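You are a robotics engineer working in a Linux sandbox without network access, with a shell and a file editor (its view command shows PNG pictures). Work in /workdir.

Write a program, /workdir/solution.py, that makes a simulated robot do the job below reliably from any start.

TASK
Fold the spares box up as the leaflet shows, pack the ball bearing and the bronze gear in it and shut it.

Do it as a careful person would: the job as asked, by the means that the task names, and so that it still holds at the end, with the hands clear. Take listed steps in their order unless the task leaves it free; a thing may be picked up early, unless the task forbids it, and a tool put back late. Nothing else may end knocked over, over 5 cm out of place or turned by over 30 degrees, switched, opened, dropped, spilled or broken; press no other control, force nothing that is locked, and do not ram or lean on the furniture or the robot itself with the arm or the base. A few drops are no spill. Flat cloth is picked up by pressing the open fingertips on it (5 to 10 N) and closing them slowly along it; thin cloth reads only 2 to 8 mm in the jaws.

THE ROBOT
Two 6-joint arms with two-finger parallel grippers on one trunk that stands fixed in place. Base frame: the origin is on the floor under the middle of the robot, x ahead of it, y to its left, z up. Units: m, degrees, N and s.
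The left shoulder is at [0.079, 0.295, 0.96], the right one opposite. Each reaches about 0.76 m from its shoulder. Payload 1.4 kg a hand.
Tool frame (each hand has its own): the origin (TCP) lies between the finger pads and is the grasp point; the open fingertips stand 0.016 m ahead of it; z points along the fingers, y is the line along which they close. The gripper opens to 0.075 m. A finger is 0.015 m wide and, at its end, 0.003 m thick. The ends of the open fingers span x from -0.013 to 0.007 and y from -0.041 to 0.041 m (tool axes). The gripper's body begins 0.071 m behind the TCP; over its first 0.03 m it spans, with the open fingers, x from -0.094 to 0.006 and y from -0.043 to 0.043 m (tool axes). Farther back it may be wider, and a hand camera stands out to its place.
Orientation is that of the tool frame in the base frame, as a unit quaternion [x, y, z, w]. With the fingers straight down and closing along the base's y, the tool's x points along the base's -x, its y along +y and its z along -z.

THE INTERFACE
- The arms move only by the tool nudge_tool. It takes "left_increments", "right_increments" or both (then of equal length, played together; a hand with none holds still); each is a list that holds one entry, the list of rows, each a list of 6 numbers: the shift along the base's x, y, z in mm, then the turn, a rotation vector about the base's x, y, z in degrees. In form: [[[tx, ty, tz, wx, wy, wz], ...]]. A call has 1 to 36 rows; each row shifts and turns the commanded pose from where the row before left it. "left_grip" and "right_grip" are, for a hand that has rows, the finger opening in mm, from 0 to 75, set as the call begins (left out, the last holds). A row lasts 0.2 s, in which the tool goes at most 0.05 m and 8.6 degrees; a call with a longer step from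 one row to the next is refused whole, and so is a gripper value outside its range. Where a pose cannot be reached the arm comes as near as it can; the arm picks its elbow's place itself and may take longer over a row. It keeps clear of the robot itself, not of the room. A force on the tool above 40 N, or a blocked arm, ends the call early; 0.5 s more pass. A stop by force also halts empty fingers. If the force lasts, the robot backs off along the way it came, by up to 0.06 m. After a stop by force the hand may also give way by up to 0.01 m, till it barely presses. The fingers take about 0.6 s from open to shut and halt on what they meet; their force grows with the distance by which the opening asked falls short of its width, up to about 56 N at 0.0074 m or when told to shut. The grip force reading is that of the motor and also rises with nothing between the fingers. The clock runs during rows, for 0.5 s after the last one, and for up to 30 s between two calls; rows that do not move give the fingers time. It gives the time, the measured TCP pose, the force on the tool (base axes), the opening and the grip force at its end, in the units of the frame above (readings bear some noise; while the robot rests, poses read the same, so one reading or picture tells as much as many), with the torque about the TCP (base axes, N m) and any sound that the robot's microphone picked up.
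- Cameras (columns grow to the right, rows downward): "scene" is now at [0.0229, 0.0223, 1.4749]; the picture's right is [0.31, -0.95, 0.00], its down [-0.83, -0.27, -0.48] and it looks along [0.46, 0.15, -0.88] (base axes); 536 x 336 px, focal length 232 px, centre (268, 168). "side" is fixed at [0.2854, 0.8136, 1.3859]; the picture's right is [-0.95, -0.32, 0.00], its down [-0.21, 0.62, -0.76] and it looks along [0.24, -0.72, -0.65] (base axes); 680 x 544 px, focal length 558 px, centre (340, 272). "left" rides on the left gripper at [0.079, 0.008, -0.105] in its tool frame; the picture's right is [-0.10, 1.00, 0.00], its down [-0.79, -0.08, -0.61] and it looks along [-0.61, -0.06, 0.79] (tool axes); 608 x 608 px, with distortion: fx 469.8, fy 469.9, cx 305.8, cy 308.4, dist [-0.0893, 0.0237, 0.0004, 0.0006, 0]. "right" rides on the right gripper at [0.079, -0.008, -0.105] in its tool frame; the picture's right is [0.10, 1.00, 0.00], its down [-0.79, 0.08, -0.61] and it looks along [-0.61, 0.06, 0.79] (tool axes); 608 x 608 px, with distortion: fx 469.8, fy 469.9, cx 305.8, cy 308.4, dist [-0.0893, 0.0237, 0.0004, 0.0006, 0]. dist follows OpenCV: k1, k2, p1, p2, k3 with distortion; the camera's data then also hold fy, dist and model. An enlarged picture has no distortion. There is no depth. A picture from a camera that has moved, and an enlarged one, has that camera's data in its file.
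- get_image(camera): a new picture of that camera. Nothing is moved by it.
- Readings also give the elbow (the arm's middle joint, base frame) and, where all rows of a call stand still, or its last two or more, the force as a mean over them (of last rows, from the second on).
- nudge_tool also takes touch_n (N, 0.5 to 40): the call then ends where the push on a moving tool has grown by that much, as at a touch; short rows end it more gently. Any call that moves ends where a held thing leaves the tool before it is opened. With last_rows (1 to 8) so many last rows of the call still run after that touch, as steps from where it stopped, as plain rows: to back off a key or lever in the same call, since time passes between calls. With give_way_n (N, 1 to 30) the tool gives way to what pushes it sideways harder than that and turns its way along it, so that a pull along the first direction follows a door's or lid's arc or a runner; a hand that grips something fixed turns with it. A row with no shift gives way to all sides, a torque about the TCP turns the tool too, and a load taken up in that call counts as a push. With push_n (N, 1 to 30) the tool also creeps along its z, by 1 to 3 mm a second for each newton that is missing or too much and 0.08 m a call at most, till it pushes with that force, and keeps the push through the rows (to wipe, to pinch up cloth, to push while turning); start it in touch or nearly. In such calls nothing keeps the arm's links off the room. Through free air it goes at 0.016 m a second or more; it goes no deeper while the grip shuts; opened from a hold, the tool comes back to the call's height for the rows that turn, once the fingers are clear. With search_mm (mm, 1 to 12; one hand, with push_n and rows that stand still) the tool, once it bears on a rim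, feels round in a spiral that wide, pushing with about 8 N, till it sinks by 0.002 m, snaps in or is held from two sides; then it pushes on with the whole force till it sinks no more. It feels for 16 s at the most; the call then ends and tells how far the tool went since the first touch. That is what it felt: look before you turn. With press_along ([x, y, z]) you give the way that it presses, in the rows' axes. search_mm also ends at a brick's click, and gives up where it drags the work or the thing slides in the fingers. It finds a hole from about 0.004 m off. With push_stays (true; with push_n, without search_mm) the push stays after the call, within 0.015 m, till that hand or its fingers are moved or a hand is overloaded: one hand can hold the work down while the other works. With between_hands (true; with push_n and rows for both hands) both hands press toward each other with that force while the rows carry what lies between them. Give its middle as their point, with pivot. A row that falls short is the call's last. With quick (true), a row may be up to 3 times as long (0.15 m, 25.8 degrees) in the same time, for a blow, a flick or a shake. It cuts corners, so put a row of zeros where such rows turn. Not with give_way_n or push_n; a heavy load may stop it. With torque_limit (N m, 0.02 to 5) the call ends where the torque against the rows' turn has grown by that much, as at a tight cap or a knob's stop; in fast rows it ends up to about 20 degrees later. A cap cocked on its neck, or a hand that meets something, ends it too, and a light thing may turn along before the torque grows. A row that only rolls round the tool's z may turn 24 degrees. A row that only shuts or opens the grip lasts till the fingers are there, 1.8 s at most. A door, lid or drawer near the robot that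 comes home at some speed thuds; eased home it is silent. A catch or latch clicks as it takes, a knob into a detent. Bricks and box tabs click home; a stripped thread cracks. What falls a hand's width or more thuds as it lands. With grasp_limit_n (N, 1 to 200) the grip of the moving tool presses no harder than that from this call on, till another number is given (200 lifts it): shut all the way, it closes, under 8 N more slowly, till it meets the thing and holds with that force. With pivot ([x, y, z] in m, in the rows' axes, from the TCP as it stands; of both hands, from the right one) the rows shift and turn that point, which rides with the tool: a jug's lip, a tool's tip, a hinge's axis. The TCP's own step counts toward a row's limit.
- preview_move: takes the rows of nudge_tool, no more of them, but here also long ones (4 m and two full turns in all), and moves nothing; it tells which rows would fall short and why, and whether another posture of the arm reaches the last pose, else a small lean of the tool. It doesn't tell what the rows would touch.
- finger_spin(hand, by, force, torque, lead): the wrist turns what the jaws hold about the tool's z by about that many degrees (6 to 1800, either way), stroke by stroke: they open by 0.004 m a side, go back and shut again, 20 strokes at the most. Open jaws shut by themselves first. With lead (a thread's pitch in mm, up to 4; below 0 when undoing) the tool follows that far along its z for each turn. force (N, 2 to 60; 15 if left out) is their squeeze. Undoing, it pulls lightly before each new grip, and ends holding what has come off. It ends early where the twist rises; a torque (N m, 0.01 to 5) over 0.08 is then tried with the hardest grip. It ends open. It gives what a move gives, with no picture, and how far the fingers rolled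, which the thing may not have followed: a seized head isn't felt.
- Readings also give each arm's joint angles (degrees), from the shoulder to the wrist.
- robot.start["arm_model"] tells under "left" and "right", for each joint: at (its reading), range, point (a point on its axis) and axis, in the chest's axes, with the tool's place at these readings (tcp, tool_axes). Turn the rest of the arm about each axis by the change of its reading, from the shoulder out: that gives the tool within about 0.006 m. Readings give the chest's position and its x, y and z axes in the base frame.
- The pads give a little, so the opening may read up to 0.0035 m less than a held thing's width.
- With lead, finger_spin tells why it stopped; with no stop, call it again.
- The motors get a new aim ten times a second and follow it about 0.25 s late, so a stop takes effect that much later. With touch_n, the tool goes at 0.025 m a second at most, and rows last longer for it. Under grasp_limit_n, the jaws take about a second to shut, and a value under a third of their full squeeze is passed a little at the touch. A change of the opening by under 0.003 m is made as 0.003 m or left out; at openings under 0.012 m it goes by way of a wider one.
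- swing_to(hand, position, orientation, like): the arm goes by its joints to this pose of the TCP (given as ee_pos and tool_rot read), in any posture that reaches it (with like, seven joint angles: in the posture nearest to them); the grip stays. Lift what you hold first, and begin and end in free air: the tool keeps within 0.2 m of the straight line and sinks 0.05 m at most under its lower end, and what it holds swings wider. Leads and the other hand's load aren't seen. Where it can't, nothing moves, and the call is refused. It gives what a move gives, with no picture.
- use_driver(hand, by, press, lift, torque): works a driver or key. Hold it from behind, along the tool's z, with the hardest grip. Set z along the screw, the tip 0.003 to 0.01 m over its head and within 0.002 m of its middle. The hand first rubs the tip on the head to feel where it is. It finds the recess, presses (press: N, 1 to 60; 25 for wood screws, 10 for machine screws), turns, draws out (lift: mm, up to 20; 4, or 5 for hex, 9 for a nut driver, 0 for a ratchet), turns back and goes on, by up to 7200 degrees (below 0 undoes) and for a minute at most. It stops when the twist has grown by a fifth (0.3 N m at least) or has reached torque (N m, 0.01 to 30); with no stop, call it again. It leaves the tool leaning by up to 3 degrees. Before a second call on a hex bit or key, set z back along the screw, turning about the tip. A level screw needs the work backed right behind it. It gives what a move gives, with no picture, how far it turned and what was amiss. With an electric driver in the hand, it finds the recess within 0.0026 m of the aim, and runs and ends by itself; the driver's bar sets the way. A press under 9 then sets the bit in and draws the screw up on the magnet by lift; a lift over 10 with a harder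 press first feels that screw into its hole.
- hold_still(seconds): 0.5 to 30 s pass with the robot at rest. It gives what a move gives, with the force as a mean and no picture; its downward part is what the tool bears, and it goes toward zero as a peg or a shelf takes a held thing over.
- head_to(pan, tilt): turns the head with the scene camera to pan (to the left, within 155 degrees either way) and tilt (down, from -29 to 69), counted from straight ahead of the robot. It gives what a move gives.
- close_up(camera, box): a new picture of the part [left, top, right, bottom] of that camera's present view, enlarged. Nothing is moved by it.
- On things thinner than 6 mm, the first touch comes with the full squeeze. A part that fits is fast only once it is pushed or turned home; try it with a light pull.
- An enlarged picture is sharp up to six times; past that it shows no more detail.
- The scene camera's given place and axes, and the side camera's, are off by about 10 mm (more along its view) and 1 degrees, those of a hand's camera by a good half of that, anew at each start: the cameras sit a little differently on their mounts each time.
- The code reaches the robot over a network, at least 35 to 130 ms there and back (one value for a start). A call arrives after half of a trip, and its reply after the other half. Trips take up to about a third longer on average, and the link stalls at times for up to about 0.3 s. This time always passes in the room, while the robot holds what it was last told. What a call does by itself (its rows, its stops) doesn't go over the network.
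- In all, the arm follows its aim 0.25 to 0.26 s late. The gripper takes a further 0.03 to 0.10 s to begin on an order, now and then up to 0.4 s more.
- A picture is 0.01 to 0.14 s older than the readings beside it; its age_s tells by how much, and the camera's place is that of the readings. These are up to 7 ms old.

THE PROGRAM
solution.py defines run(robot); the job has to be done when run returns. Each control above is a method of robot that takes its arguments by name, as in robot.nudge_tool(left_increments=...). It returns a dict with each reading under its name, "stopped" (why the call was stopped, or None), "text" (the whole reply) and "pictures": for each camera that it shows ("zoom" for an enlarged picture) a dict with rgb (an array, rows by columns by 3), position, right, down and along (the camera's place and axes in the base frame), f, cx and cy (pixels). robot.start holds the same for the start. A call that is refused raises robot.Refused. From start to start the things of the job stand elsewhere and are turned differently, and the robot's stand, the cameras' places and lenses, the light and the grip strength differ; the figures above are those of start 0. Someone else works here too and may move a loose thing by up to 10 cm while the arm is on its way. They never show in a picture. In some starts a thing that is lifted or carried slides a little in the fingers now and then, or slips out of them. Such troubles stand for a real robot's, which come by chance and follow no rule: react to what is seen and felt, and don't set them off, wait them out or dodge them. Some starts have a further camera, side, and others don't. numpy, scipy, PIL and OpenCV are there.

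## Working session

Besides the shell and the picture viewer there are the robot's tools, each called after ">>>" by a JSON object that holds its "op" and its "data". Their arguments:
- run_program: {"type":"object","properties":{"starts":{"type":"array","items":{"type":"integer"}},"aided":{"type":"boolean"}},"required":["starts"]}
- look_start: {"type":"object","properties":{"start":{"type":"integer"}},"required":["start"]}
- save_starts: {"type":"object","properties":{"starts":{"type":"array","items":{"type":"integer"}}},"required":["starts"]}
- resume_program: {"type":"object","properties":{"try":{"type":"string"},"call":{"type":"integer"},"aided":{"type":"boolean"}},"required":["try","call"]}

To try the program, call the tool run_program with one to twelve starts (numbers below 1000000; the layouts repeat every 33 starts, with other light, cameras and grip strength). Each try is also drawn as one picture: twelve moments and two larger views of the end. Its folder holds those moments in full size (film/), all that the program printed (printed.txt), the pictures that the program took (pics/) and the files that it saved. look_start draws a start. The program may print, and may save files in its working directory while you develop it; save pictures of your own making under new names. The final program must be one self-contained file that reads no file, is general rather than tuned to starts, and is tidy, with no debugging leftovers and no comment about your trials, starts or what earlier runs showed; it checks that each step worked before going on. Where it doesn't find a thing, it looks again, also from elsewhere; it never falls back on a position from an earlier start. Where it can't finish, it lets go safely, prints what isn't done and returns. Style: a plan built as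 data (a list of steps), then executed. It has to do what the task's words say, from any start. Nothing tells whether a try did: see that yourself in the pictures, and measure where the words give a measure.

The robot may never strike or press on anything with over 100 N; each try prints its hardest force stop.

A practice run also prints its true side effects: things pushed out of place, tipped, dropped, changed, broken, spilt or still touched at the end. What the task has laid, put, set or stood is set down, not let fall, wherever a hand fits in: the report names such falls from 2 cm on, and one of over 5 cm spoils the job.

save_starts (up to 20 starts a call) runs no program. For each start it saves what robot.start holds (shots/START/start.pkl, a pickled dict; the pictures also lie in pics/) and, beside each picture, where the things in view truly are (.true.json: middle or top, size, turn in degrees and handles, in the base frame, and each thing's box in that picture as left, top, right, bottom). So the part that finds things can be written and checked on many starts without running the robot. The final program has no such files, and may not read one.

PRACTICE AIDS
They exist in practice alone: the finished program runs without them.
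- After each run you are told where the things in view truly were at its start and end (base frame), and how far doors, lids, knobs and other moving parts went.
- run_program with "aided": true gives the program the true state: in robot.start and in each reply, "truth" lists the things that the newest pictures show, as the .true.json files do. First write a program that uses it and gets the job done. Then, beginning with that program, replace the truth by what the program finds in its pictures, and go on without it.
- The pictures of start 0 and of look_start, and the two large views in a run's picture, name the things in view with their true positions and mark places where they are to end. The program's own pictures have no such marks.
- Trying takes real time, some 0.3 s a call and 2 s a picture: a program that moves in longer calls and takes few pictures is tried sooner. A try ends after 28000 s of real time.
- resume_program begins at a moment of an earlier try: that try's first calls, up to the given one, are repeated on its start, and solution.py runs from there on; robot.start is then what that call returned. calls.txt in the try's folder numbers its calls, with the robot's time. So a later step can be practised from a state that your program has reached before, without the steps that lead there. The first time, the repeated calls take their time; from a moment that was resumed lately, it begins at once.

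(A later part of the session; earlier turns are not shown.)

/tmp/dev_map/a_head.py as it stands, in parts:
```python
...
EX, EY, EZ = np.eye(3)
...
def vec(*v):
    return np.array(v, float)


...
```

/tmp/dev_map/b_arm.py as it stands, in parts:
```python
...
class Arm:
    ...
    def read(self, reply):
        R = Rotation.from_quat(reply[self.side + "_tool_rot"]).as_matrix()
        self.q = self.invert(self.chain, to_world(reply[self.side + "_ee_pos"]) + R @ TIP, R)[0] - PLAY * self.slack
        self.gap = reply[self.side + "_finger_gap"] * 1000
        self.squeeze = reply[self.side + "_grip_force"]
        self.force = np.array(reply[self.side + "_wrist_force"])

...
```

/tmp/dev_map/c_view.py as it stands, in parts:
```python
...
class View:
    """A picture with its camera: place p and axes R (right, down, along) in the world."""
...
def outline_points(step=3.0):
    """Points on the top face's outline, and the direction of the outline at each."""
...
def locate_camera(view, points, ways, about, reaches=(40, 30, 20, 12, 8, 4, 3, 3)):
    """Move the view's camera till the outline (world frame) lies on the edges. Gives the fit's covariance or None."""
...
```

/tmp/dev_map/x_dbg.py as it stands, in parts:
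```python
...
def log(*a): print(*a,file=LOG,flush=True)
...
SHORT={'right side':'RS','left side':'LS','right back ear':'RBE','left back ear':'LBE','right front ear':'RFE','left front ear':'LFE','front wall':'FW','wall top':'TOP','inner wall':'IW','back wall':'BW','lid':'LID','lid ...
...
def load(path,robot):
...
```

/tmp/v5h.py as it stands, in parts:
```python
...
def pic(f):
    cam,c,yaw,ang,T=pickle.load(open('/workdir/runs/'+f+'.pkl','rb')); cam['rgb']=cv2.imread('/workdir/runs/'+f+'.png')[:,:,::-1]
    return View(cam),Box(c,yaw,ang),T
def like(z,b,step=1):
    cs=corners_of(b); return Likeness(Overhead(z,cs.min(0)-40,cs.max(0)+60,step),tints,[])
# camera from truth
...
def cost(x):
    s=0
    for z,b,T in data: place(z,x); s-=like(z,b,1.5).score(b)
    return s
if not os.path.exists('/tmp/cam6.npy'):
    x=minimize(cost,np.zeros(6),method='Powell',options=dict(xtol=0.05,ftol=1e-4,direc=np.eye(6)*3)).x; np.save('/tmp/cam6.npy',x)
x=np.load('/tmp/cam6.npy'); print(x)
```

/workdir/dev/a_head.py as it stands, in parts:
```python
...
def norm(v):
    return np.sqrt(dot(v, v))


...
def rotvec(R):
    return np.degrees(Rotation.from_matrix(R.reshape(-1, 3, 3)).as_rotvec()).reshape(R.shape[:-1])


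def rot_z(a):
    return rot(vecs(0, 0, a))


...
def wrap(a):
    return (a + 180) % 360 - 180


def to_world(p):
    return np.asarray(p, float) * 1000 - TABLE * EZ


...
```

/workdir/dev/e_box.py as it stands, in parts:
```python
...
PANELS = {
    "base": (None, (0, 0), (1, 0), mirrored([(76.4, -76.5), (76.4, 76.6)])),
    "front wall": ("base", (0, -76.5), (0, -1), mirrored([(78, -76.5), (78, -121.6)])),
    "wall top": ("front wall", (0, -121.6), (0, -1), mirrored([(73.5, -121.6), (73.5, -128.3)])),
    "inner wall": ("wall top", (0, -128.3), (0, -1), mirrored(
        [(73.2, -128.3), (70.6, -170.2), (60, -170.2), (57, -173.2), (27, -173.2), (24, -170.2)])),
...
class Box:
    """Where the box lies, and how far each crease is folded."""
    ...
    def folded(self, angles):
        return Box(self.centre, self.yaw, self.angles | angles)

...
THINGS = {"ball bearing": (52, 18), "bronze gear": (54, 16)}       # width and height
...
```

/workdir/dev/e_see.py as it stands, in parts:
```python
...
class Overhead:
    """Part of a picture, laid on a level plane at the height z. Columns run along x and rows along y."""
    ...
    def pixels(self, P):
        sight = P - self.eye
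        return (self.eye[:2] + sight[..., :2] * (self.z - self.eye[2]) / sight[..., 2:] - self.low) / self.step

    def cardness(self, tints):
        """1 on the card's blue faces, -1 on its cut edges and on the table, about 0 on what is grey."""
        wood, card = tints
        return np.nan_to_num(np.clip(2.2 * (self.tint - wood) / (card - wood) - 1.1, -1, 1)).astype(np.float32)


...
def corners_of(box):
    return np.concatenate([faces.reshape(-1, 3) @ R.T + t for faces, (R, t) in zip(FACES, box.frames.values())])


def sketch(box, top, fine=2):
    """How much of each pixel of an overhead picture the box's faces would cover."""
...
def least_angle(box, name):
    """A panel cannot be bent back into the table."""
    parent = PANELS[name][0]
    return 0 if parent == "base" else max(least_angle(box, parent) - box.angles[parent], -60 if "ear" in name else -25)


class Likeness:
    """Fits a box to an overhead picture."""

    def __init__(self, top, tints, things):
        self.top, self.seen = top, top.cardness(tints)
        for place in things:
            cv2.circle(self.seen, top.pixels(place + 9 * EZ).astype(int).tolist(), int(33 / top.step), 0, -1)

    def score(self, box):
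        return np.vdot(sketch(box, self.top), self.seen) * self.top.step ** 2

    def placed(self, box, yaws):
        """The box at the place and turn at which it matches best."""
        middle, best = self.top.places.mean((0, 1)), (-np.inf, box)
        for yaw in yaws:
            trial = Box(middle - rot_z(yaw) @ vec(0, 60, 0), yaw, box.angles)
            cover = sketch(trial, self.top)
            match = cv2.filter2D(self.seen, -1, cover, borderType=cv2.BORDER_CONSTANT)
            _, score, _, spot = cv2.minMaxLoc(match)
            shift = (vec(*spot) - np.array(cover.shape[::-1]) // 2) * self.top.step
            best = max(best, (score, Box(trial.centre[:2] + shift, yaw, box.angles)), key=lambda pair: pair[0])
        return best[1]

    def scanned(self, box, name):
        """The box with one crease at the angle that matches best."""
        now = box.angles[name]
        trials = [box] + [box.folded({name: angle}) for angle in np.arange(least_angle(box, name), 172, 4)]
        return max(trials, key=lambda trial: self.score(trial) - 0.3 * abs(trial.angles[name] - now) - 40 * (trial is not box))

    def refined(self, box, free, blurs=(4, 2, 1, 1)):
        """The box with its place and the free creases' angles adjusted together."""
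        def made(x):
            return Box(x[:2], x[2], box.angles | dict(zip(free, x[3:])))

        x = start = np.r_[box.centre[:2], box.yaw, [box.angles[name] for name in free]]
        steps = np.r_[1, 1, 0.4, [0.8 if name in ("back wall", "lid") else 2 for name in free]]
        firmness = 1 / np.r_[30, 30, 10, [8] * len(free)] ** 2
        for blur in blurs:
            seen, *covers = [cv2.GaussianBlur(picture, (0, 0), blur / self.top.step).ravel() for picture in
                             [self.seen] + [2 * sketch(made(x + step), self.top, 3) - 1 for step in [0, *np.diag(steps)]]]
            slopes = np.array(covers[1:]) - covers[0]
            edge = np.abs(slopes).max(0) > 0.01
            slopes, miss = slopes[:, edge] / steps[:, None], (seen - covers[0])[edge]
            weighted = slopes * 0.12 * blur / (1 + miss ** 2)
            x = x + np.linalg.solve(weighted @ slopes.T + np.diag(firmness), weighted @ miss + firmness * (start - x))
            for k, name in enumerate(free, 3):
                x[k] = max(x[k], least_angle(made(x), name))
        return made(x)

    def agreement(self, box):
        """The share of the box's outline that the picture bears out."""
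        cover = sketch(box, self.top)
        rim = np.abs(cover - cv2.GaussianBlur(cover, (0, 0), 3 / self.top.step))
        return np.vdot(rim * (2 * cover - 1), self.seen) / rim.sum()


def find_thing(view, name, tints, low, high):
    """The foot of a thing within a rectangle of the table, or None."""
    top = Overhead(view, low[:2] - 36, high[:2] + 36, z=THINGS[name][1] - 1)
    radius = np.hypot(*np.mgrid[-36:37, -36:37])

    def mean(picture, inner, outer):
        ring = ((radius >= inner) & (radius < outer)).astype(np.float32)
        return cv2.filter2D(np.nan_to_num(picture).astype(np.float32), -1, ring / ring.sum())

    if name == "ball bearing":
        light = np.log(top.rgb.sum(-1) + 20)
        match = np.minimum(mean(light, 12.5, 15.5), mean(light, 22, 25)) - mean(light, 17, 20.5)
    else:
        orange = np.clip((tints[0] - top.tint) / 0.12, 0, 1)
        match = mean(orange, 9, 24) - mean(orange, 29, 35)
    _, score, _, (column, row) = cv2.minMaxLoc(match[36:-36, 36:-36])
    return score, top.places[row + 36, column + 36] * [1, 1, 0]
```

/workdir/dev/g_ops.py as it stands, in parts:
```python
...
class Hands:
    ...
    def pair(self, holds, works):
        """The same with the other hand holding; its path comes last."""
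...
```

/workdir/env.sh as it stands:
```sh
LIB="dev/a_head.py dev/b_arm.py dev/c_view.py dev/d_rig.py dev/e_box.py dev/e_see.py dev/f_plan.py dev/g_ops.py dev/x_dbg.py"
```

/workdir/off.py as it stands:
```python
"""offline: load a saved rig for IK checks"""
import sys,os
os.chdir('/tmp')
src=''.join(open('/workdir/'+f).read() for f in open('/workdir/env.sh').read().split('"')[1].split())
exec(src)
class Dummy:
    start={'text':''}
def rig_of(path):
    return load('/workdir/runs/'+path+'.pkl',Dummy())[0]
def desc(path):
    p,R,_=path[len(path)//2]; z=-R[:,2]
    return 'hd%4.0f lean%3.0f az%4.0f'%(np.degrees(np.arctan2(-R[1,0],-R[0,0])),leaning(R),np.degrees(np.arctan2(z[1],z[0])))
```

View /tmp/m.png

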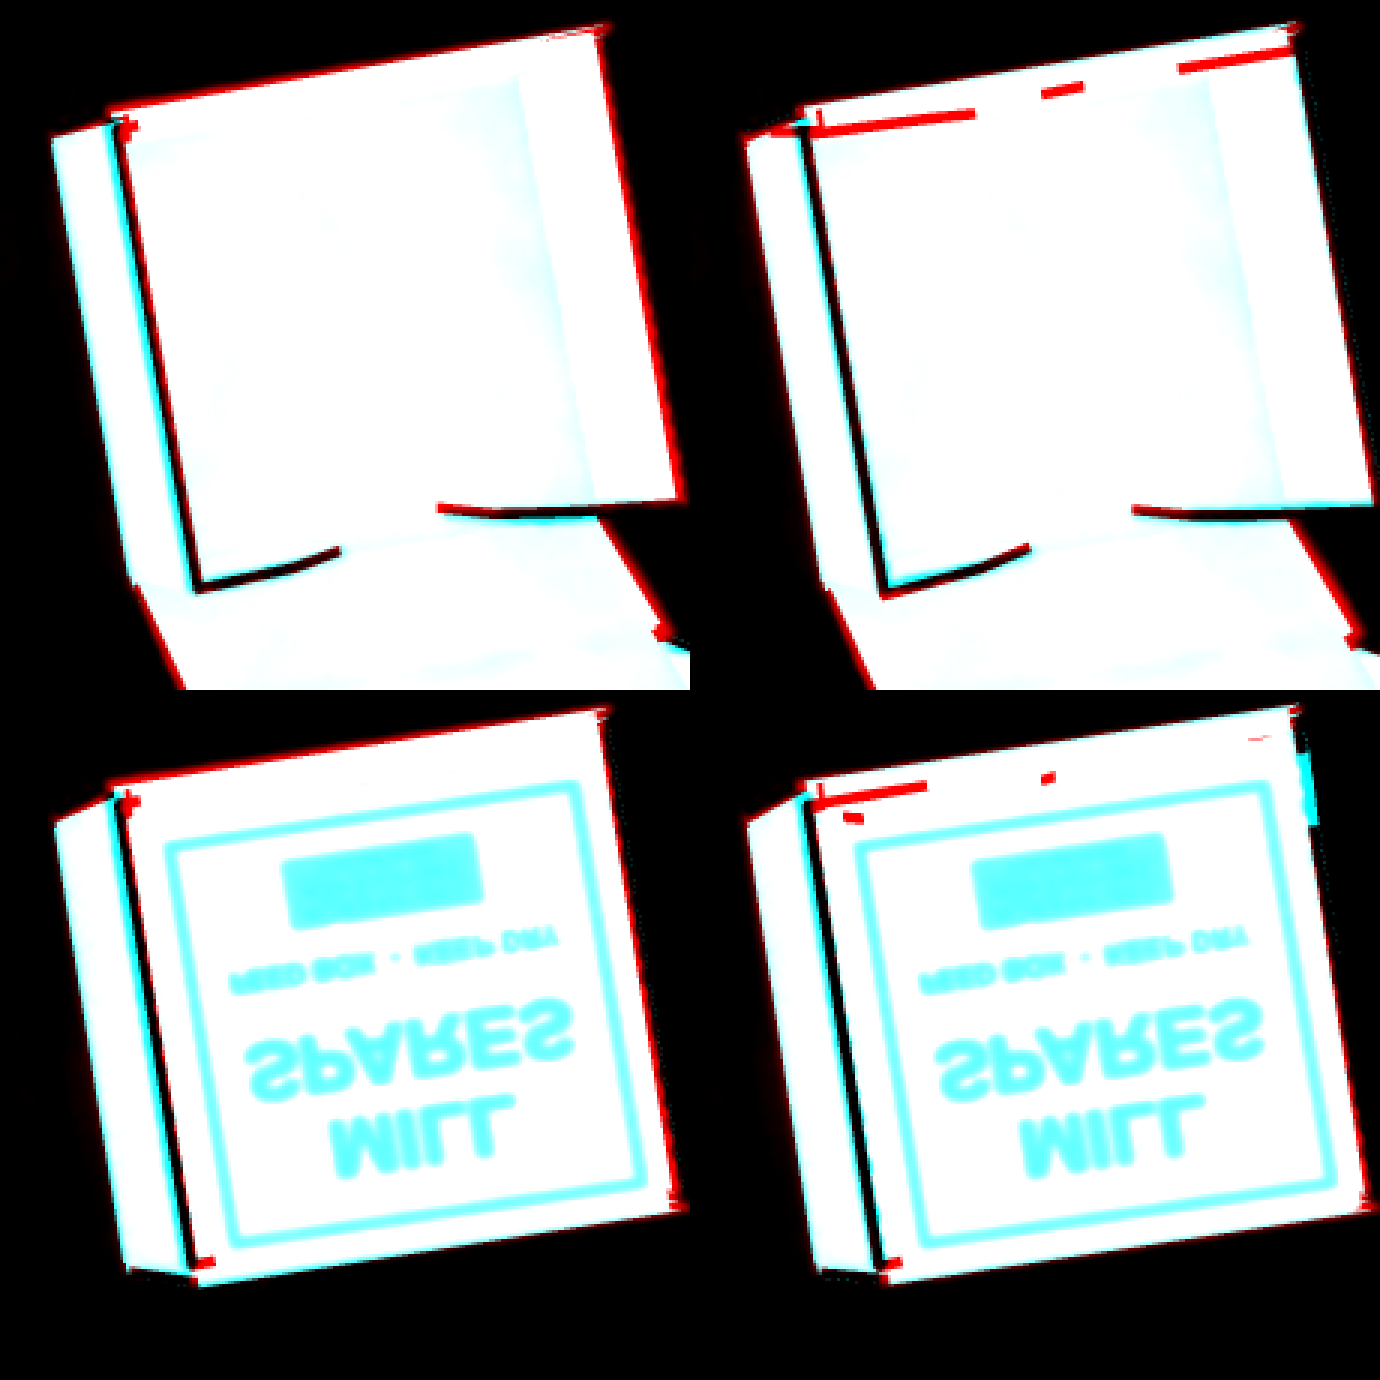

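```bash
cd /workdir; python3 - <<'E'
s=open('dev/e_see.py').read()
old=s[s.index("class Likeness:"):s.index("def find_thing")]
new='''class Likeness:
    """Fits a box to an overhead picture. Creases of which it shows nothing stay as they are expected to be."""

    def __init__(self, top, tints, expected, things=()):
        self.top, self.seen, self.expected = top, top.cardness(tints), vec(*expected.angles.values())
        for place in things:
            cv2.circle(self.seen, top.pixels(place + 9 * EZ).astype(int).tolist(), int(33 / top.step), 0, -1)

    def score(self, box):
        surprise = np.abs(vec(*box.angles.values()) - self.expected)
        return np.vdot(sketch(box, self.top), self.seen) * self.top.step ** 2 - np.minimum(3 * surprise, 50 + 0.3 * surprise).sum()

    def placed(self, box, yaws):
        """The box at the place and turn at which it matches best."""
        middle, found = self.top.places.mean((0, 1)), []
        for yaw in yaws:
            trial = Box(middle - rot_z(yaw) @ vec(0, 60, 0), yaw, box.angles)
            cover = sketch(trial, self.top)
            _, score, _, spot = cv2.minMaxLoc(cv2.filter2D(self.seen, -1, cover, borderType=cv2.BORDER_CONSTANT))
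            shift = (vec(*spot) - np.array(cover.shape[::-1]) // 2) * self.top.step
            found.append((score, Box(trial.centre[:2] + shift, yaw, box.angles)))
        return max(found, key=lambda pair: pair[0])[1]

    def scanned(self, box, names):
        """The box with these creases, one after the other, at the angles that match best."""
        for name in names:
            box = max([box] + [box.folded({name: angle}) for angle in np.arange(least_angle(box, name), 150, 4)], key=self.score)
        return box

    def refined(self, box, free, sizes):
        """The box after all small changes of its place and of the free creases that improve the match."""
        def changed(shift, turn, bends):
            pivot = corners_of(box).mean(0)
            return Box(pivot + rot_z(turn) @ (box.centre - pivot) + shift, box.yaw + turn,
                       box.angles | {name: max(box.angles[name] + by, least_angle(box, name)) for name, by in bends.items()})

        moves = [(EX, 0, {}), (EY, 0, {}), (0, 0.4, {})] + [(0, 0, {name: 0.7 if name in ("back wall", "lid") else 2}) for name in free]
        moves += [(0, 0, {PANELS[name][0]: 2, name: -2.5}) for name in free if PANELS[name][0] in free and "ear" not in name]
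        best = self.score(box)
        for size in sizes:
            for shift, turn, bends in moves:
                for way in (size, -size):
                    while (score := self.score(trial := changed(way * shift, way * turn, {k: way * v for k, v in bends.items()}))) > best + 1:
                        best, box = score, trial
        return box

    def agreement(self, box):
        """The share of the box's outline that the picture bears out."""
        cover = sketch(box, self.top)
        rim = np.abs(cover - cv2.GaussianBlur(cover, (0, 0), 5 / self.top.step))
        return np.vdot(rim * (2 * cover - 1), self.seen) / rim.sum()


'''
s=s.replace(old,new); open('dev/e_see.py','w').write(s)
s=open('/tmp/v5h.py').read()
s=s.replace("tints,[])","tints,b)").replace("x=minimize(cost,np.zeros(6),method='Powell',options=dict(xtol=0.05,ftol=1e-4,direc=np.eye(6)*3)).x","x=minimize(cost,np.array([0.2,-6.8,2.2,6,-5.4,3.6]),method='Nelder-Mead',options=dict(maxfev=700,initial_simplex=np.array([0.2,-6.8,2.2,6,-5.4,3.6])+np.r_[np.zeros((1,6)),np.eye(6)*3])).x")
open('/tmp/v5h.py','w').write(s)
E
rm /tmp/cam6.npy; cat > /tmp/v5.py <<'E'
exec(open('/tmp/v5h.py').read())
fs=sorted(glob.glob('/workdir/runs/*/s[0-9]*.pkl')); rng=np.random.default_rng(0); ims=[]
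for f in fs[::2]:
    f=f[14:-4]; z,b,T=pic(f); place(z,x); lk=like(z,b)
    if lk.agreement(b)<0.55: print(f,'hidden %.2f'%lk.agreement(b)); continue
    t=time.time(); free=[n for n in PANELS if abs(b.angles[n])>1]
    g=Box(b.centre+rng.normal(0,4,3),b.yaw+rng.normal(0,1.5),{n:b.angles[n]+rng.normal(0,5) for n in free})
    l2=like(z,g,1.5); lk=like(z,g)
    g=l2.refined(g,[],(2,1)); t1=time.time()-t
    g=l2.scanned(g,list(PANELS)[1:])
    t2=time.time()-t
    g=lk.refined(g,[n for n in PANELS if g.angles[n]],(2,1,1,0.5,0.5))
    print(f,'%.2f %.2f'%(lk.agreement(b),lk.agreement(g)),(g.centre-b.centre)[:2],'%.1f'%(g.yaw-b.yaw),' '.join('%s %d%+d'%(SHORT[n],b.angles[n],g.angles[n]-b.angles[n]) for n in SHORT if abs(g.angles[n]-b.angles[n])>2 and 'front ear' not in n),'| %.1f'%(time.time()-t))
E
python3 /tmp/v5.py
```

```text
[-13.6  19.9]
[-0.8 -6.3  2.9  9.9 -7.2  4.9]
075_start6/s0905 hidden 0.40
075_start6/s0934 hidden 0.14
075_start6/s0996 hidden 0.47
075_start6/s1035 hidden 0.49
077_start6/s1002 hidden 0.47
077_start6/s1035 hidden 0.32
077_start6/s1084 hidden 0.49
077_start6/s1132 hidden 0.52
077_start6/s1164 hidden 0.49
077_start6/s1203 hidden 0.40
077_start6/s1251 hidden 0.40
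078_start6/s1253 hidden 0.41
078_start6/s1320 hidden 0.48
079_start6/s0922 hidden 0.39
079_start6/s0956 hidden 0.26
079_start6/s1015 hidden 0.42
079_start6/s1061 hidden 0.44
079_start6/s1098 hidden 0.15
079_start6/s1133 hidden 0.16
079_start6/s1168 hidden 0.15
079_start6/s1205 hidden 0.16
079_start6/s1259 hidden 0.38
079_start6/s1301 hidden 0.53
079_start6/s1375 0.63 0.75 [1.  1.5] -0.2 LS 89-3 RBE 93-13 LBE 92-19 FW 89-4 TOP 92-36 IW 86+6 BW 87+2 LID 92-3 FLAP 87-6 | 0.7
080_start6/s1322 hidden 0.53
080_start6/s1388 hidden 0.42
080_start6/s1435 hidden 0.45
081_start6/s1337 hidden 0.53
081_start6/s1404 0.59 0.74 [0.7 0.1] -0.2 RS 89-2 LS 89-2 RBE 89+2 LBE 89+9 TOP 92-10 IW 86+4 LID 94-3 FLAP 84-4 | 0.7
```

```bash
cd /workdir; cat > /tmp/v6.py <<'E'
exec(open('/tmp/v5h.py').read())
ims=[]
for f in('079_start6/s1283','079_start6/s1036'):
    z,b,T=pic(f); place(z,x); lk=like(z,b); g=lk.refined(b,[],(2,1,1,.5,.5)); print(T['spares box']['centre'],b.centre,g.centre,b.yaw,g.yaw,lk.agreement(g))
    m=sketch(g,lk.top,3); im=np.dstack([m*255,m*255,(lk.seen+1)*127.5]).astype(np.uint8)
    ims.append(cv2.resize(im,None,fx=2,fy=2,interpolation=cv2.INTER_NEAREST))
h=max(i.shape[0] for i in ims)
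cv2.imwrite('/tmp/m.png',np.hstack([np.pad(i,((0,h-i.shape[0]),(0,0),(0,0))) for i in ims]))
E
python3 /tmp/v6.py
```

```text
[-13.6  19.9]
[-0.8 -6.3  2.9  9.9 -7.2  4.9]
[0.422, -0.041, 0.741] [421.8 -41.4   0. ] [421.8 -40.4   0. ] -10.079338805467394 -10.079338805467394 0.53696185
[0.492, -0.165, 0.742] [ 491.5 -165.1    0. ] [ 492.  -165.6    0. ] 29.983187469104454 29.983187469104454 0.43565303
```

View /tmp/m.png

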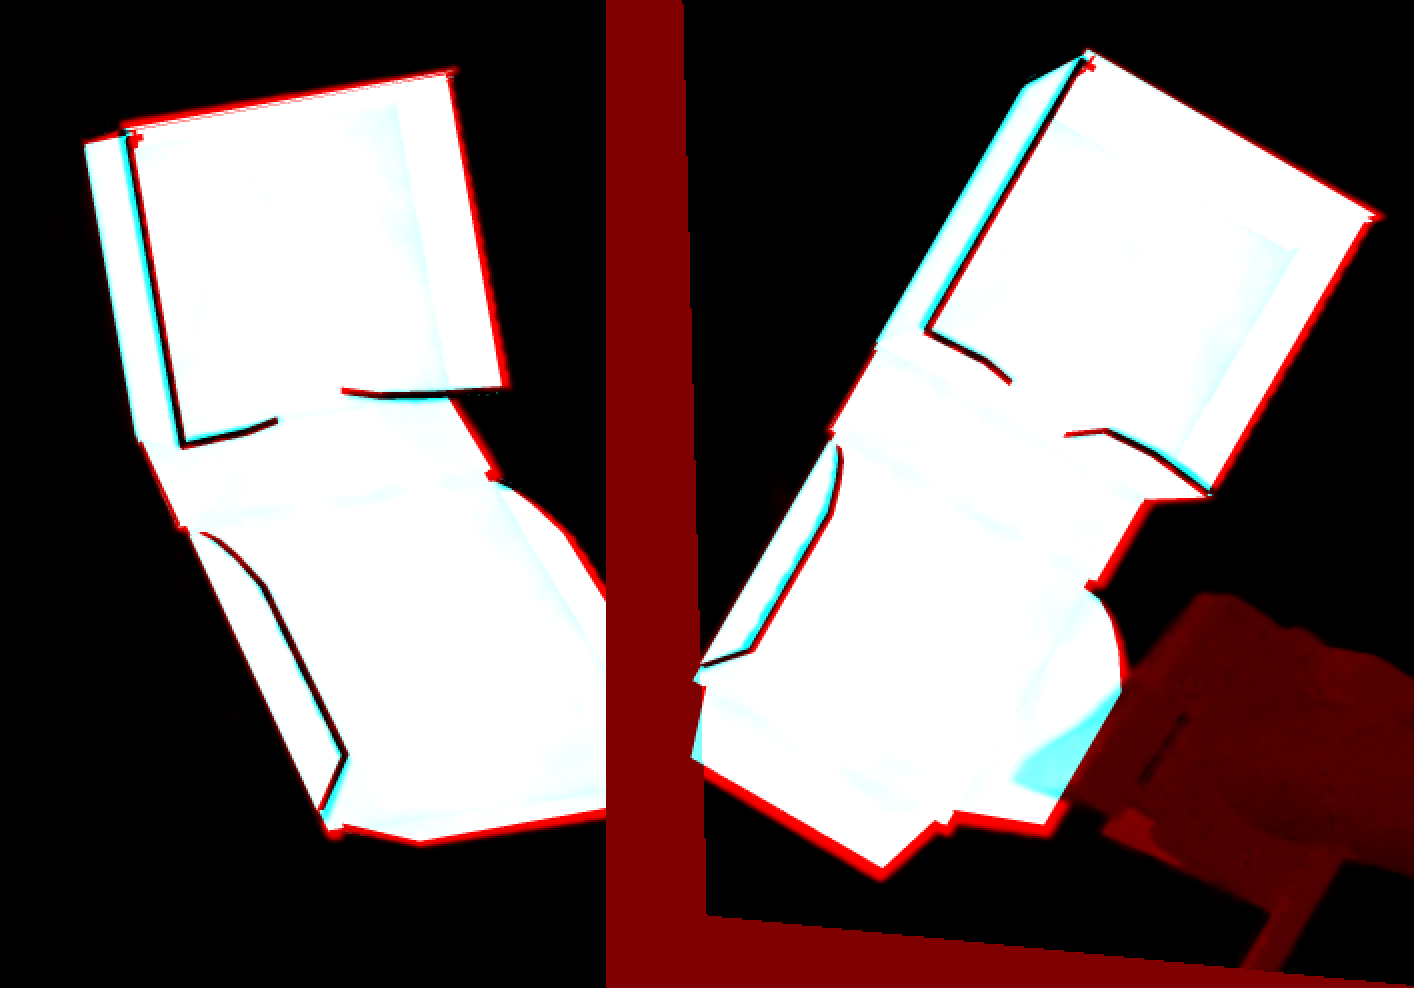

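```bash
cd /workdir; sed -i 's/s-=like(z,b,1.5).score(b)/s-=like(z,b,1.5).agreement(b)/' /tmp/v5h.py; rm /tmp/cam6.npy; python3 /tmp/v5.py | grep -v hidden; python3 - <<'E'
import numpy as np
for f,g in(('T','T'),('LS','S')):
    rows=[l.split() for l in open('/tmp/map_%s.txt'%f) if l[0]==g]
    for x in('350','410','470','530'):
        for r in rows:
            if r[1]==x and (g=='S' or x in('470','530') or (x=='350' and abs(int(r[3]))>25)) and abs(int(r[3]))<80:
                bad=[a+':'+b[:4] for a,b in zip(r[4::2],r[5::2]) if float(b)<0.65]
                print(g,*r[1:4],*bad,end=' | ')
        print()
E
```

```text
[-13.6  19.9]
[ 3.9 -7.6 -0.8 -2.   3.   0.9]
075_start6/s0905 0.67 0.67 [0.2 1.6] 0.6 LS 88-2 RBE 96+4 IW 101+6 | 0.8
075_start6/s0996 0.70 0.71 [-0.9 -0.2] -0.0 LBE 93+2 IW 86+5 FLAP 103+2 | 0.7
075_start6/s1035 0.71 0.72 [-0.2 -0.3] 0.1 TOP 93-23 IW 86+2 LW 10-3 | 0.7
077_start6/s1002 0.69 0.70 [-0.9 -0.7] -0.1 TOP 93+6 IW 86+9 | 0.7
077_start6/s1084 0.72 0.73 [ 0.4 -1.4] 0.0 TOP 92-6 IW 86+8 | 0.7
077_start6/s1132 0.73 0.75 [0.7 0.5] 0.1 TOP 92-3 IW 86+4 | 0.8
077_start6/s1164 0.73 0.69 [-3.3 -1.6] 0.4 RS 89-3 LS 89+3 LBE 93-4 FW 89+2 TOP 92-2 IW 86-3 BW 8+4 LW 91+2 | 0.9
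077_start6/s1203 0.73 0.72 [-1.8  0.7] -0.4 RS 89-2 LBE 92+2 TOP 92-57 FLAP 97+2 LW 90+2 | 0.8
077_start6/s1251 0.73 0.73 [ 0.5 -0.8] -0.3 TOP 92-77 IW 86-5 BW 10-3 LID 21+2 | 0.9
078_start6/s1253 0.73 0.76 [ 1.  -0.5] 0.1 TOP 92-9 BW 10-4 LID 21+4 | 0.9
078_start6/s1320 0.69 0.71 [ 0.5 -2. ] 0.2 RS 89+2 TOP 92-3 FLAP 98+7 RW 88+4 | 0.7
079_start6/s0922 0.67 0.67 [-1.1  1.4] 0.1 RBE 96+3 LBE 93+4 FW 89-2 TOP 93-34 | 0.7
079_start6/s1015 0.67 0.68 [-0.2  1.3] 0.1 RBE 96+3 LBE 93+2 FW 89-2 TOP 93-22 IW 86-6 RW 7-5 | 0.7
079_start6/s1061 0.71 0.71 [0.1 0.5] 0.1 RBE 96+2 TOP 92-65 IW 86+11 | 0.8
079_start6/s1301 0.75 0.71 [-3.5 -1.8] -1.2 RS 89-4 LS 89-21 RBE 95-3 FW 89+2 TOP 92+6 IW 86+5 FLAP 62-3 RW 97+2 | 0.8
079_start6/s1375 0.78 0.77 [1.1 2.5] -0.1 RBE 93-6 LBE 92-4 FW 89-2 TOP 92-71 IW 86-2 BW 87+4 LID 92-5 FLAP 87-24 LW 93+4 | 0.6
080_start6/s1322 0.75 0.71 [-0.3 -3.7] -0.8 RBE 95-5 LBE 92-4 FW 89+5 TOP 92-3 IW 86-2 BW 33-6 LID 0+5 | 0.8
080_start6/s1388 0.71 0.74 [0.8 1.2] -0.0 RBE 89-14 LBE 89-3 TOP 92-3 IW 86-6 BW 52+3 LID 55-2 FLAP 7-4 RW 97-3 | 0.7
080_start6/s1435 0.71 0.72 [0.7 1.3] 0.1 RBE 89+2 BW 52+5 LID 59-6 FLAP -15+2 LW 93-2 | 0.7
081_start6/s1337 0.75 0.75 [ 0.8 -0.5] 0.3 TOP 92-5 IW 86+5 | 0.8
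081_start6/s1404 0.78 0.74 [-1.5  1.7] 0.3 LS 89+2 RBE 89-9 TOP 92-5 IW 86-7 BW 87+2 RW 97+5 LW 93+7 | 0.7
T 350 0 50 LBE:-9.0 | T 350 70 50 ro:-0.0 LBE:-9.0 | T 350 -70 50 ro:0.62 LBE:-9.0 | T 350 0 -50 pI:0.00 ro:-9.0 LFE:-9.0 | T 350 70 -50 pI:0.00 ro:-9.0 LFE:-9.0 | T 350 -70 -50 pI:0.00 ro:-9.0 LFE:-9.0 | 

T 470 0 0 pR:0.00 pL:0.60 fR:0.09 | T 470 70 0 pR:0.00 fR:0.51 | T 470 -70 0 pR:0.00 fR:0.54 | T 470 0 25 pR:0.00 RFE:0.43 | T 470 70 25 pR:0.00 pI:0.60 ro:0.47 RFE:0.40 | T 470 -70 25 pR:0.00 ro:0.25 RFE:0.50 | T 470 0 -25 pR:0.00 | T 470 70 -25 pR:0.00 | T 470 -70 -25 pR:0.00 | T 470 0 50 pI:0.00 ro:-9.0 RFE:-9.0 | T 470 70 50 pI:0.00 ro:-9.0 RFE:-9.0 | T 470 -70 50 pR:0.00 pI:0.00 ro:-9.0 RFE:-0.2 | T 470 0 -50 RBE:-9.0 | T 470 70 -50 pR:0.00 RBE:-0.2 | T 470 -70 -50 RBE:-9.0 | 
T 530 0 0 pR:0.00 pL:0.00 fR:-9.0 fL:-9.0 | T 530 70 0 pR:0.00 pL:0.00 pI:0.00 fR:-9.0 fL:0.12 ro:-9.0 | T 530 -70 0 pR:0.00 pL:0.00 fR:-9.0 fL:0.12 ro:0.33 | T 530 0 25 pR:0.00 pL:0.00 pI:0.00 fR:0.38 fL:-0.1 ro:-9.0 RFE:-9.0 | T 530 70 25 pR:0.00 pI:0.00 fR:0.48 ro:-9.0 RFE:-9.0 | T 530 -70 25 pR:0.00 pL:0.00 pI:0.00 fR:0.05 fL:-0.2 ro:-9.0 RFE:-0.1 | T 530 0 -25 pR:0.00 pL:0.00 pI:0.60 fR:0.38 fL:-0.1 RBE:-9.0 | T 530 70 -25 pR:0.00 pL:0.00 pI:0.00 fR:0.05 fL:-0.2 ro:-9.0 RBE:-9.0 | T 530 -70 -25 pR:0.00 fR:0.48 ro:0.44 RBE:-9.0 | T 530 0 50 pR:0.00 pL:0.00 pI:0.00 fL:0.55 ro:-9.0 RFE:-9.0 | T 530 70 50 pR:0.00 pI:0.00 fR:0.46 ro:-9.0 RFE:-9.0 LBE:0.34 RBE:0.34 | T 530 -70 50 pR:0.00 pL:0.00 pI:0.00 fL:-1.5 ro:-9.0 RFE:-9.0 | T 530 0 -50 pR:0.00 pL:0.00 pI:0.00 fL:0.55 ro:0.41 LBE:0.56 RBE:-9.0 | T 530 70 -50 pR:0.00 pL:0.00 fL:-1.5 ro:-9.0 LBE:0.57 RBE:-9.0 | T 530 -70 -50 pR:0.00 fR:0.45 ro:0.11 LFE:0.34 RFE:0.34 LBE:0.38 RBE:-9.0 | 
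S 350 0 0 | S 350 70 0 | S 350 -70 0 | S 350 0 25 li:-9.0 | S 350 70 25 li:-9.0 | S 350 -70 25 li:-9.0 sh:0.53 | S 350 0 -25 | S 350 70 -25 | S 350 -70 -25 | S 350 0 50 li:-9.0 sh:-9.0 | S 350 70 50 li:-9.0 sh:-9.0 | S 350 -70 50 li:-9.0 sh:-9.0 | S 350 0 -50 sh:-9.0 | S 350 70 -50 li:0.16 sh:-9.0 | S 350 -70 -50 sh:-0.2 | 
S 410 0 0 | S 410 70 0 | S 410 -70 0 | S 410 0 25 li:-0.2 | S 410 70 25 li:0.26 | S 410 -70 25 li:-9.0 sh:0.54 | S 410 0 -25 | S 410 70 -25 | S 410 -70 -25 | S 410 0 50 li:-9.0 sh:-0.1 | S 410 70 50 li:-9.0 sh:-0.0 | S 410 -70 50 li:-9.0 sh:-0.1 | S 410 0 -50 li:-9.0 sh:-9.0 | S 410 70 -50 li:-9.0 sh:-9.0 | S 410 -70 -50 li:-9.0 sh:-9.0 | 
S 470 0 0 | S 470 70 0 | S 470 -70 0 | S 470 0 25 | S 470 70 25 | S 470 -70 25 li:-0.1 sh:0.61 | S 470 0 -25 | S 470 70 -25 sh:0.49 | S 470 -70 -25 sh:0.45 | S 470 0 50 li:-9.0 sh:-9.0 | S 470 70 50 li:-9.0 sh:-9.0 | S 470 -70 50 li:-9.0 sh:0.22 | S 470 0 -50 li:-9.0 sh:-9.0 | S 470 70 -50 li:-9.0 sh:-9.0 | S 470 -70 -50 li:-9.0 sh:-9.0 | 
S 530 0 0 | S 530 70 0 | S 530 -70 0 sh:0.53 | S 530 0 25 li:0.63 | S 530 70 25 li:0.47 sh:0.34 | S 530 -70 25 li:-0.2 sh:0.37 | S 530 0 -25 sh:-9.0 | S 530 70 -25 li:-9.0 sh:-9.0 | S 530 -70 -25 sh:-9.0 | S 530 0 50 li:-2.1 sh:-9.0 | S 530 70 50 li:-0.2 sh:-9.0 | S 530 -70 50 li:-9.0 sh:-9.0 | S 530 0 -50 li:-9.0 sh:-9.0 | S 530 70 -50 li:-9.0 sh:-9.0 | S 530 -70 -50 li:-9.0 sh:-9.0 | 
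```

```bash
cd /workdir; grep -E "landed|post|tuck|down|loosed|home" runs/081_start6/log.txt | cut -c1-330 | sed -E 's/(RS|LS|RBE|LBE|RFE|LFE|FW|TOP|IW|RW|LW) -?[0-9]+\??//g; s/  +/ /g; s/L p\[[^R]*R p/R p/'; grep -E "shut " runs/081_start6/log.txt | head -2; grep -iE "slip|left the|gripped|take" runs/079_start6/log.txt | cut -c1-200; grep -h -i "click" runs/07*/log.txt | head -3; ls runs/079_start6 | grep -v "^[hs][0-9]"
```

```text
1371 2783.1 h12 landed R p[ -6.5 -66.4 85.3] e[-1. -5.2 -4.4] F[-0.2 0.1 2. ] g41.0 box [417, -48, 1] -8.0 BW 91 LID 70 FLAP 64 
1375 2790.2 h13 post R p[ -6.7 -66.5 84.4] e[-1.2 -5.3 -5.3] F[-0.1 -0.4 1.4] g41.0 box [417, -48, 1] -8.0 BW 91 LID 70 FLAP 64 
1377 2792.1 h14 tuck R p[ -6.4 -44.5 86.2] e[-0.9 5. 1.3] F[-3. -1.8 0. ] g41.0 box [420, -40, 1] -9.0 BW 85 LID 73 FLAP 86 
1379 2793.7 h15 tuck R p[ -6. -29.5 84.8] e[-0.5 10.2 4.1] F[-3.7 -4. 0.5] g41.0 box [420, -40, 1] -9.0 BW 85 LID 72 FLAP 119 
1381 2795.1 h16 tuck R p[ -5.9 -29.7 84.6] e[-0.4 10. 3.8] F[-2.3 -3.1 1.7] g41.0 box [420, -40, 1] -9.0 BW 85 LID 72 FLAP 119 
1383 2796.6 h17 tuck R p[ -5.6 -29.8 84. ] e[-0.1 9.8 3.2] F[-2.8 -3.5 0.8] g41.0 box [420, -40, 1] -9.0 BW 85 LID 72 FLAP 119 
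1385 2798.6 h18 down R p[ -4.1 -39.7 59.3] e[1.4 4.1 1.7] F[-1. -0.9 2.4] g41.4 box [421, -40, 1] -9.0 BW 86 LID 83 FLAP 109 
1387 2800.0 h19 down R p[ -4.1 -39.9 57.7] e[1.4 3.9 0. ] F[-0.7 -1.2 2. ] g41.4 box [421, -40, 1] -9.0 BW 86 LID 84 FLAP 109 
1389 2801.4 h20 down R p[ -4.2 -40. 57.3] e[ 1.3 3.9 -0.3] F[-0.6 -0.2 0.9] g41.4 box [421, -40, 1] -9.0 BW 86 LID 84 FLAP 108 
1392 2805.0 h21 loosed R p[ -4.8 -65.6 68.6] e[0.7 3.5 3.7] F[ 2.2 1.8 -0.1] g41.0 box [421, -39, 1] -9.0 BW 86 LID 82 FLAP 91 
1395 2808.6 h22 home R p[ -7.3 -79.5 34.4] e[-1.8 -7.9 -5.3] F[ 0. -2. 8.3] g41.0 box [421, -40, 1] -9.0 BW 89 LID 93 FLAP 87 
shut left 1.11 hd  45 lean 46 az  97 hd  51 lean 16 az 131 hd -10 lean 20 az-100
1402 2848 w203 *shut box [421, -39, 1] -9.0 RS 90? LS 90 RBE 89? LBE 89 RFE 90? LFE 90? FW 89 TOP 93 IW 86 BW 88 LID 95 FLAP 85 RW 97? LW 94
   ## STOPPED stopped in row 2 (right hand): the held thing left the tool; the commanded pose is now the measured one
   edge a move was stopped: stopped in row 2 (right hand): the held thing left the tool; the commanded pose is now the measured one
   ## STOPPED stopped in row 2 (right hand): the held thing left the tool; the commanded pose is now the measured one
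   edge a move was stopped: stopped in row 2 (right hand): the held thing left the tool; the commanded pose is now the measured one
   ## STOPPED stopped in row 2 (right hand): the held thing left the tool; the commanded pose is now the measured one
   edge a move was stopped: stopped in row 2 (right hand): the held thing left the tool; the commanded pose is now the measured one
   ## STOPPED stopped in row 2 (right hand): the held thing left the tool; the commanded pose is now the measured one
   edge a move was stopped: stopped in row 2 (right hand): the held thing left the tool; the commanded pose is now the measured one
   ## STOPPED stopped in row 1 (right hand): the held thing left the tool; the commanded pose is now the measured one
   edge a move was stopped: stopped in row 1 (right hand): the held thing left the tool; the commanded pose is now the measured one
   ## STOPPED stopped in row 2 (right hand): the held thing left the tool; the commanded pose is now the measured one
   edge a move was stopped: stopped in row 2 (right hand): the held thing left the tool; the commanded pose is now the measured one
   ## STOPPED stopped in row 4 (right hand): the held thing left the tool; the commanded pose is now the measured one
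   edge a move was stopped: stopped in row 4 (right hand): the held thing left the tool; the commanded pose is now the measured one
take ball bearing right 1.18 hd -15 lean 10 az 165 hd -15 lean 10 az 165
take bronze gear right 1.33 hd -15 lean  0 az-180 hd -15 lean  0 az-180
   ## STOPPED stopped in row 5 (right hand): the held thing left the tool; the commanded pose is now the measured one
    raise (Slipped if slipped else Failed)("a move was stopped: " + reason)
<run_path>.Slipped: a move was stopped: stopped in row 5 (right hand): the held thing left the tool; the commanded pose is now the measured one
   ## heard: click, click
calls.txt
film
film.png
flap.pkl
log.txt
packed.pkl
pics
printed.txt
shut.pkl
solution.py
```

```bash
cd /workdir; pkill -f map.py
python3 - <<'E'
s=open('dev/e_see.py').read()
old=s[s.index("    def scanned(self"):s.index("    def agreement")]
new='''    def scanned(self, box, names):
        """The box with these creases, one after the other, at the angles that match best."""
        for name in names:
            angles = [box.angles[name], self.expected.angles[name], *np.arange(least_angle(box, name), 150, 4)]
            box = max((box.folded({name: angle}) for angle in angles), key=self.score)
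        return box

    def refined(self, box, free, sizes):
        """The box after all small changes of its place and of the free creases that improve the match."""
        arm = rot_z(-box.yaw) @ (corners_of(box).mean(0) - box.centre)

        def made(x):
            trial = Box(x[:2] - (rot_z(x[2]) @ arm)[:2], x[2], box.angles | dict(zip(free, x[3:])))
            return trial.folded({name: max(trial.angles[name], least_angle(trial, name)) for name in free})

        moves = np.diag([1, 1, 0.4] + [0.7 if name in ("back wall", "lid") else 2 for name in free])
        moves = np.array([*moves] + [2 * np.eye(len(moves))[3 + free.index(PANELS[name][0])] - 2.5 * np.eye(len(moves))[k]
                                     for k, name in enumerate(free, 3) if PANELS[name][0] in free and "ear" not in name])
        x = np.r_[(box.centre + rot_z(box.yaw) @ arm)[:2], box.yaw, [box.angles[name] for name in free]]
        best, before = self.score(box), x
        for size in sizes:
            drift, before = x - before, x
            for move in [drift, *moves * size]:
                for step in (move, -move):
                    while (score := self.score(made(x + step))) > best + 1:
                        best, x = score, x + step
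        return made(x)

'''
s=s.replace(old,new)
s=s.replace("top.cardness(tints), vec(*expected.angles.values())","top.cardness(tints), expected")
s=s.replace("np.abs(vec(*box.angles.values()) - self.expected)","np.abs(vec(*box.angles.values()) - vec(*self.expected.angles.values()))")
old=s[s.index("def find_thing"):]
new='''def find_thing(view, name, tints, low, high):
    """The foot of the bearing (bright rings round a dark one) or the gear (an orange disc) in a rectangle, or None."""
    top = Overhead(view, low[:2] - 36, high[:2] + 36, z=THINGS[name][1] - 1)
    radius = np.hypot(*np.mgrid[-36:37, -36:37])

    def mean(picture, inner, outer):
        ring = ((radius >= inner) & (radius < outer)).astype(np.float32)
        return cv2.filter2D(np.nan_to_num(picture, nan=np.nanmean(picture)).astype(np.float32), -1, ring / ring.sum())

    if np.isnan(top.tint).all():
        return None
    if name == "ball bearing":
        light = np.log(top.rgb.sum(-1) + 20)
        match = np.minimum(mean(light, 12.5, 15.5), mean(light, 22, 25)) - mean(light, 17, 20.5)
        match *= match > 0.4
    else:
        orange = np.clip((tints[0] - top.tint) / 0.12, 0, 1)
        glow = orange * top.rgb[..., 0] ** 2
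        match = (mean(glow, 9, 24) - mean(glow, 27, 31)) * (mean(orange, 9, 24) - mean(orange, 29, 35) > 0.6)
    _, score, _, (column, row) = cv2.minMaxLoc(match[36:-36, 36:-36])
    return top.places[row + 36, column + 36] * [1, 1, 0] if score > 0 else None


class Table:
    """The table's front edge, and the room that the robot's body and all that stands about leave over it."""

    LOW, STEP = vec(-100, -700, 0), 10

    def __init__(self, view, tints, box, things):
        top = Overhead(view, (170, -700), (900, 700), 5)
        seen = top.cardness(tints)
        x, wood = top.places[0, :, 0], ndimage.binary_opening(seen < -0.65, np.ones((3, 3)))
        self.front = np.percentile(x[wood[80:200].argmax(1)], 40) + 12
        known = ndimage.binary_dilation(sketch(box, top) > 0, iterations=3)
        for place in things:
            known |= norm(top.places - (top.LOW_HALF if False else 0) - place) < 50
        taken = ndimage.binary_opening(~wood & ~known, np.ones((2, 2))) & (x > self.front + 15)
        first = np.where(taken.any(1), taken.argmax(1), len(x) - 1)
        light = top.rgb.sum(-1)
        pale = ndimage.maximum_filter1d(light, 5)[np.arange(len(first)), first] > 1.3 * np.median(light[wood])
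        lean = 0.4 * ndimage.median_filter(pale * 1.0, 9)
        cells = self.LOW + self.STEP * np.stack(np.indices((100, 140, 50)), -1)
        x_, z = cells[..., 0], cells[..., 2]
        filled = (x_ >= (x[first][::2, None] + lean[::2, None] * z)) & (z < 330) | (x_ < 175) & (z < 145)
        self.distances = self.STEP * (ndimage.distance_transform_edt(~filled) - 0.5)

    def room(self, points):
        return ndimage.map_coordinates(self.distances, np.moveaxis((points - self.LOW) / self.STEP, -1, 0), order=1, mode="nearest")
'''.replace(" - (top.LOW_HALF if False else 0)","")
s=s.replace(old,new); open('dev/e_see.py','w').write(s)
E
cat > /tmp/v4.py <<'E'
import os; os.environ['OMP_NUM_THREADS']='1'; os.environ['OPENBLAS_NUM_THREADS']='1'
exec(open('/workdir/off.py').read())
cv2.setNumThreads(1)
P0,W0=outline_points(); ims=[]
for s in (0,2,3,5,8,9,13,19):
    d=pickle.load(open(f'/workdir/runs/082_start{s}/data.pkl','rb')); c,yaw,T=d['truth']
    v=View(d['scene']); t=time.time()
    tints=np.nanpercentile(Overhead(v,(330,-350),(600,400),4).tint,(25,94)); flat=Box((0,0),0)
    b=Likeness(Overhead(v,(130,-450),(850,650),4),tints,flat).placed(flat,range(0,360,6))
    z=View(d['blank']); cs=corners_of(b); lk=Likeness(Overhead(z,cs.min(0)-30,cs.max(0)+30),tints,flat)
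    b2=lk.refined(b,[],(2,1)); t2=time.time()-t
    Rb=rot_z(b2.yaw); p0,R0=z.p.copy(),z.R.copy()
    cov=locate_camera(z,b2.centre+P0@Rb.T,W0@Rb.T,(b2.centre-z.p)@z.R,(12,8,4,3,3,3))
    turn=-rotvec(z.R@R0.T)[2]; b3=Box(p0+rot_z(turn)@(b2.centre-z.p),b2.yaw+turn); z.R=rot_z(turn)@z.R; z.p=vec(*p0[:2],z.p[2])
    lk=Likeness(Overhead(z,cs.min(0)-50,cs.max(0)+50),tints,flat); b4=lk.refined(b3,[],(1,0.5,0.5))
    o=[s,'err',(b4.centre-c)[:2],'%.1f'%wrap(b4.yaw-yaw),'refit',(b4.centre-b3.centre)[:2],'agree %.2f'%lk.agreement(b4)]; th=[]
    for n in THINGS:
        tr=to_world(T[n]['centre'])*[1,1,0]; tr=b4.centre+rot_z(b4.yaw-yaw)@(tr-c)
        w=View(d['right']); w.p,w.R=z.p,z.R; p=find_thing(w,n,tints,vec(200,-520),vec(750,250))
        o+=[n[-4:],None if p is None else (p-tr)[:2]]; th.append(tr)
    v.p,v.R=z.p,z.R; t=time.time(); tb=Table(v,tints,b4,th); print(*o,'front',tb.front,'%.1f s'%(time.time()-t))
    top=Overhead(v,(170,-700),(900,700),4); im=np.nan_to_num(top.rgb).astype(np.uint8)[:,:,::-1].copy()
    for zz,col in((0,(0,0,255)),(120,(0,255,0))):
        r=tb.room(top.places+zz*EZ); im[(r>0)&(r<6)]=col
    im[:,int((tb.front-170)/4)]=(255,0,255); ims.append(im[::-1,::-1].transpose(1,0,2))
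cv2.imwrite('/tmp/m.png',np.vstack([np.hstack(ims[i:i+3]+[ims[0]*0]*(i==6)) for i in(0,3,6)]))
E
python3 /tmp/v4.py
```

```text
0 err [ 4.2 15.7] 0.5 refit [-0.6 -0.5] agree 0.56 ring [-1.5  3.4] gear [-2.8  2.2] front 307.0 0.1 s
2 err [11.8  3.6] 0.1 refit [-0.5  0. ] agree 0.68 ring [1.2 2.4] gear [0.5 1.7] front 222.0 0.1 s
3 err [6.1 5.5] 1.3 refit [-0.5  0. ] agree 0.67 ring [ 2.1 -0.9] gear [0.6 0.7] front 312.0 0.1 s
5 err [ 25.4 -16.3] 0.3 refit [-0.9 -0.5] agree 0.46 ring [ 1.  -0.4] gear [-2.1  1.1] front 327.0 0.1 s
8 err [ 8.5 -9.9] -0.2 refit [-0.5  0. ] agree 0.69 ring [0.  3.5] gear [-0.2  3. ] front 217.0 0.1 s
9 err [ -3.3 -14.7] -0.6 refit [-0.5  0. ] agree 0.67 ring [2.2 1.6] gear None front 392.0 0.1 s
13 err [-10.8   2.3] -0.4 refit [-0.5  0. ] agree 0.67 ring [0.8 0.9] gear [-1.   1.4] front 242.0 0.1 s
19 err [  2.6 -10.9] -0.2 refit [-0.5 -1. ] agree 0.48 ring [0.1 3.1] gear [-0.7  2.8] front 302.0 0.1 s
```

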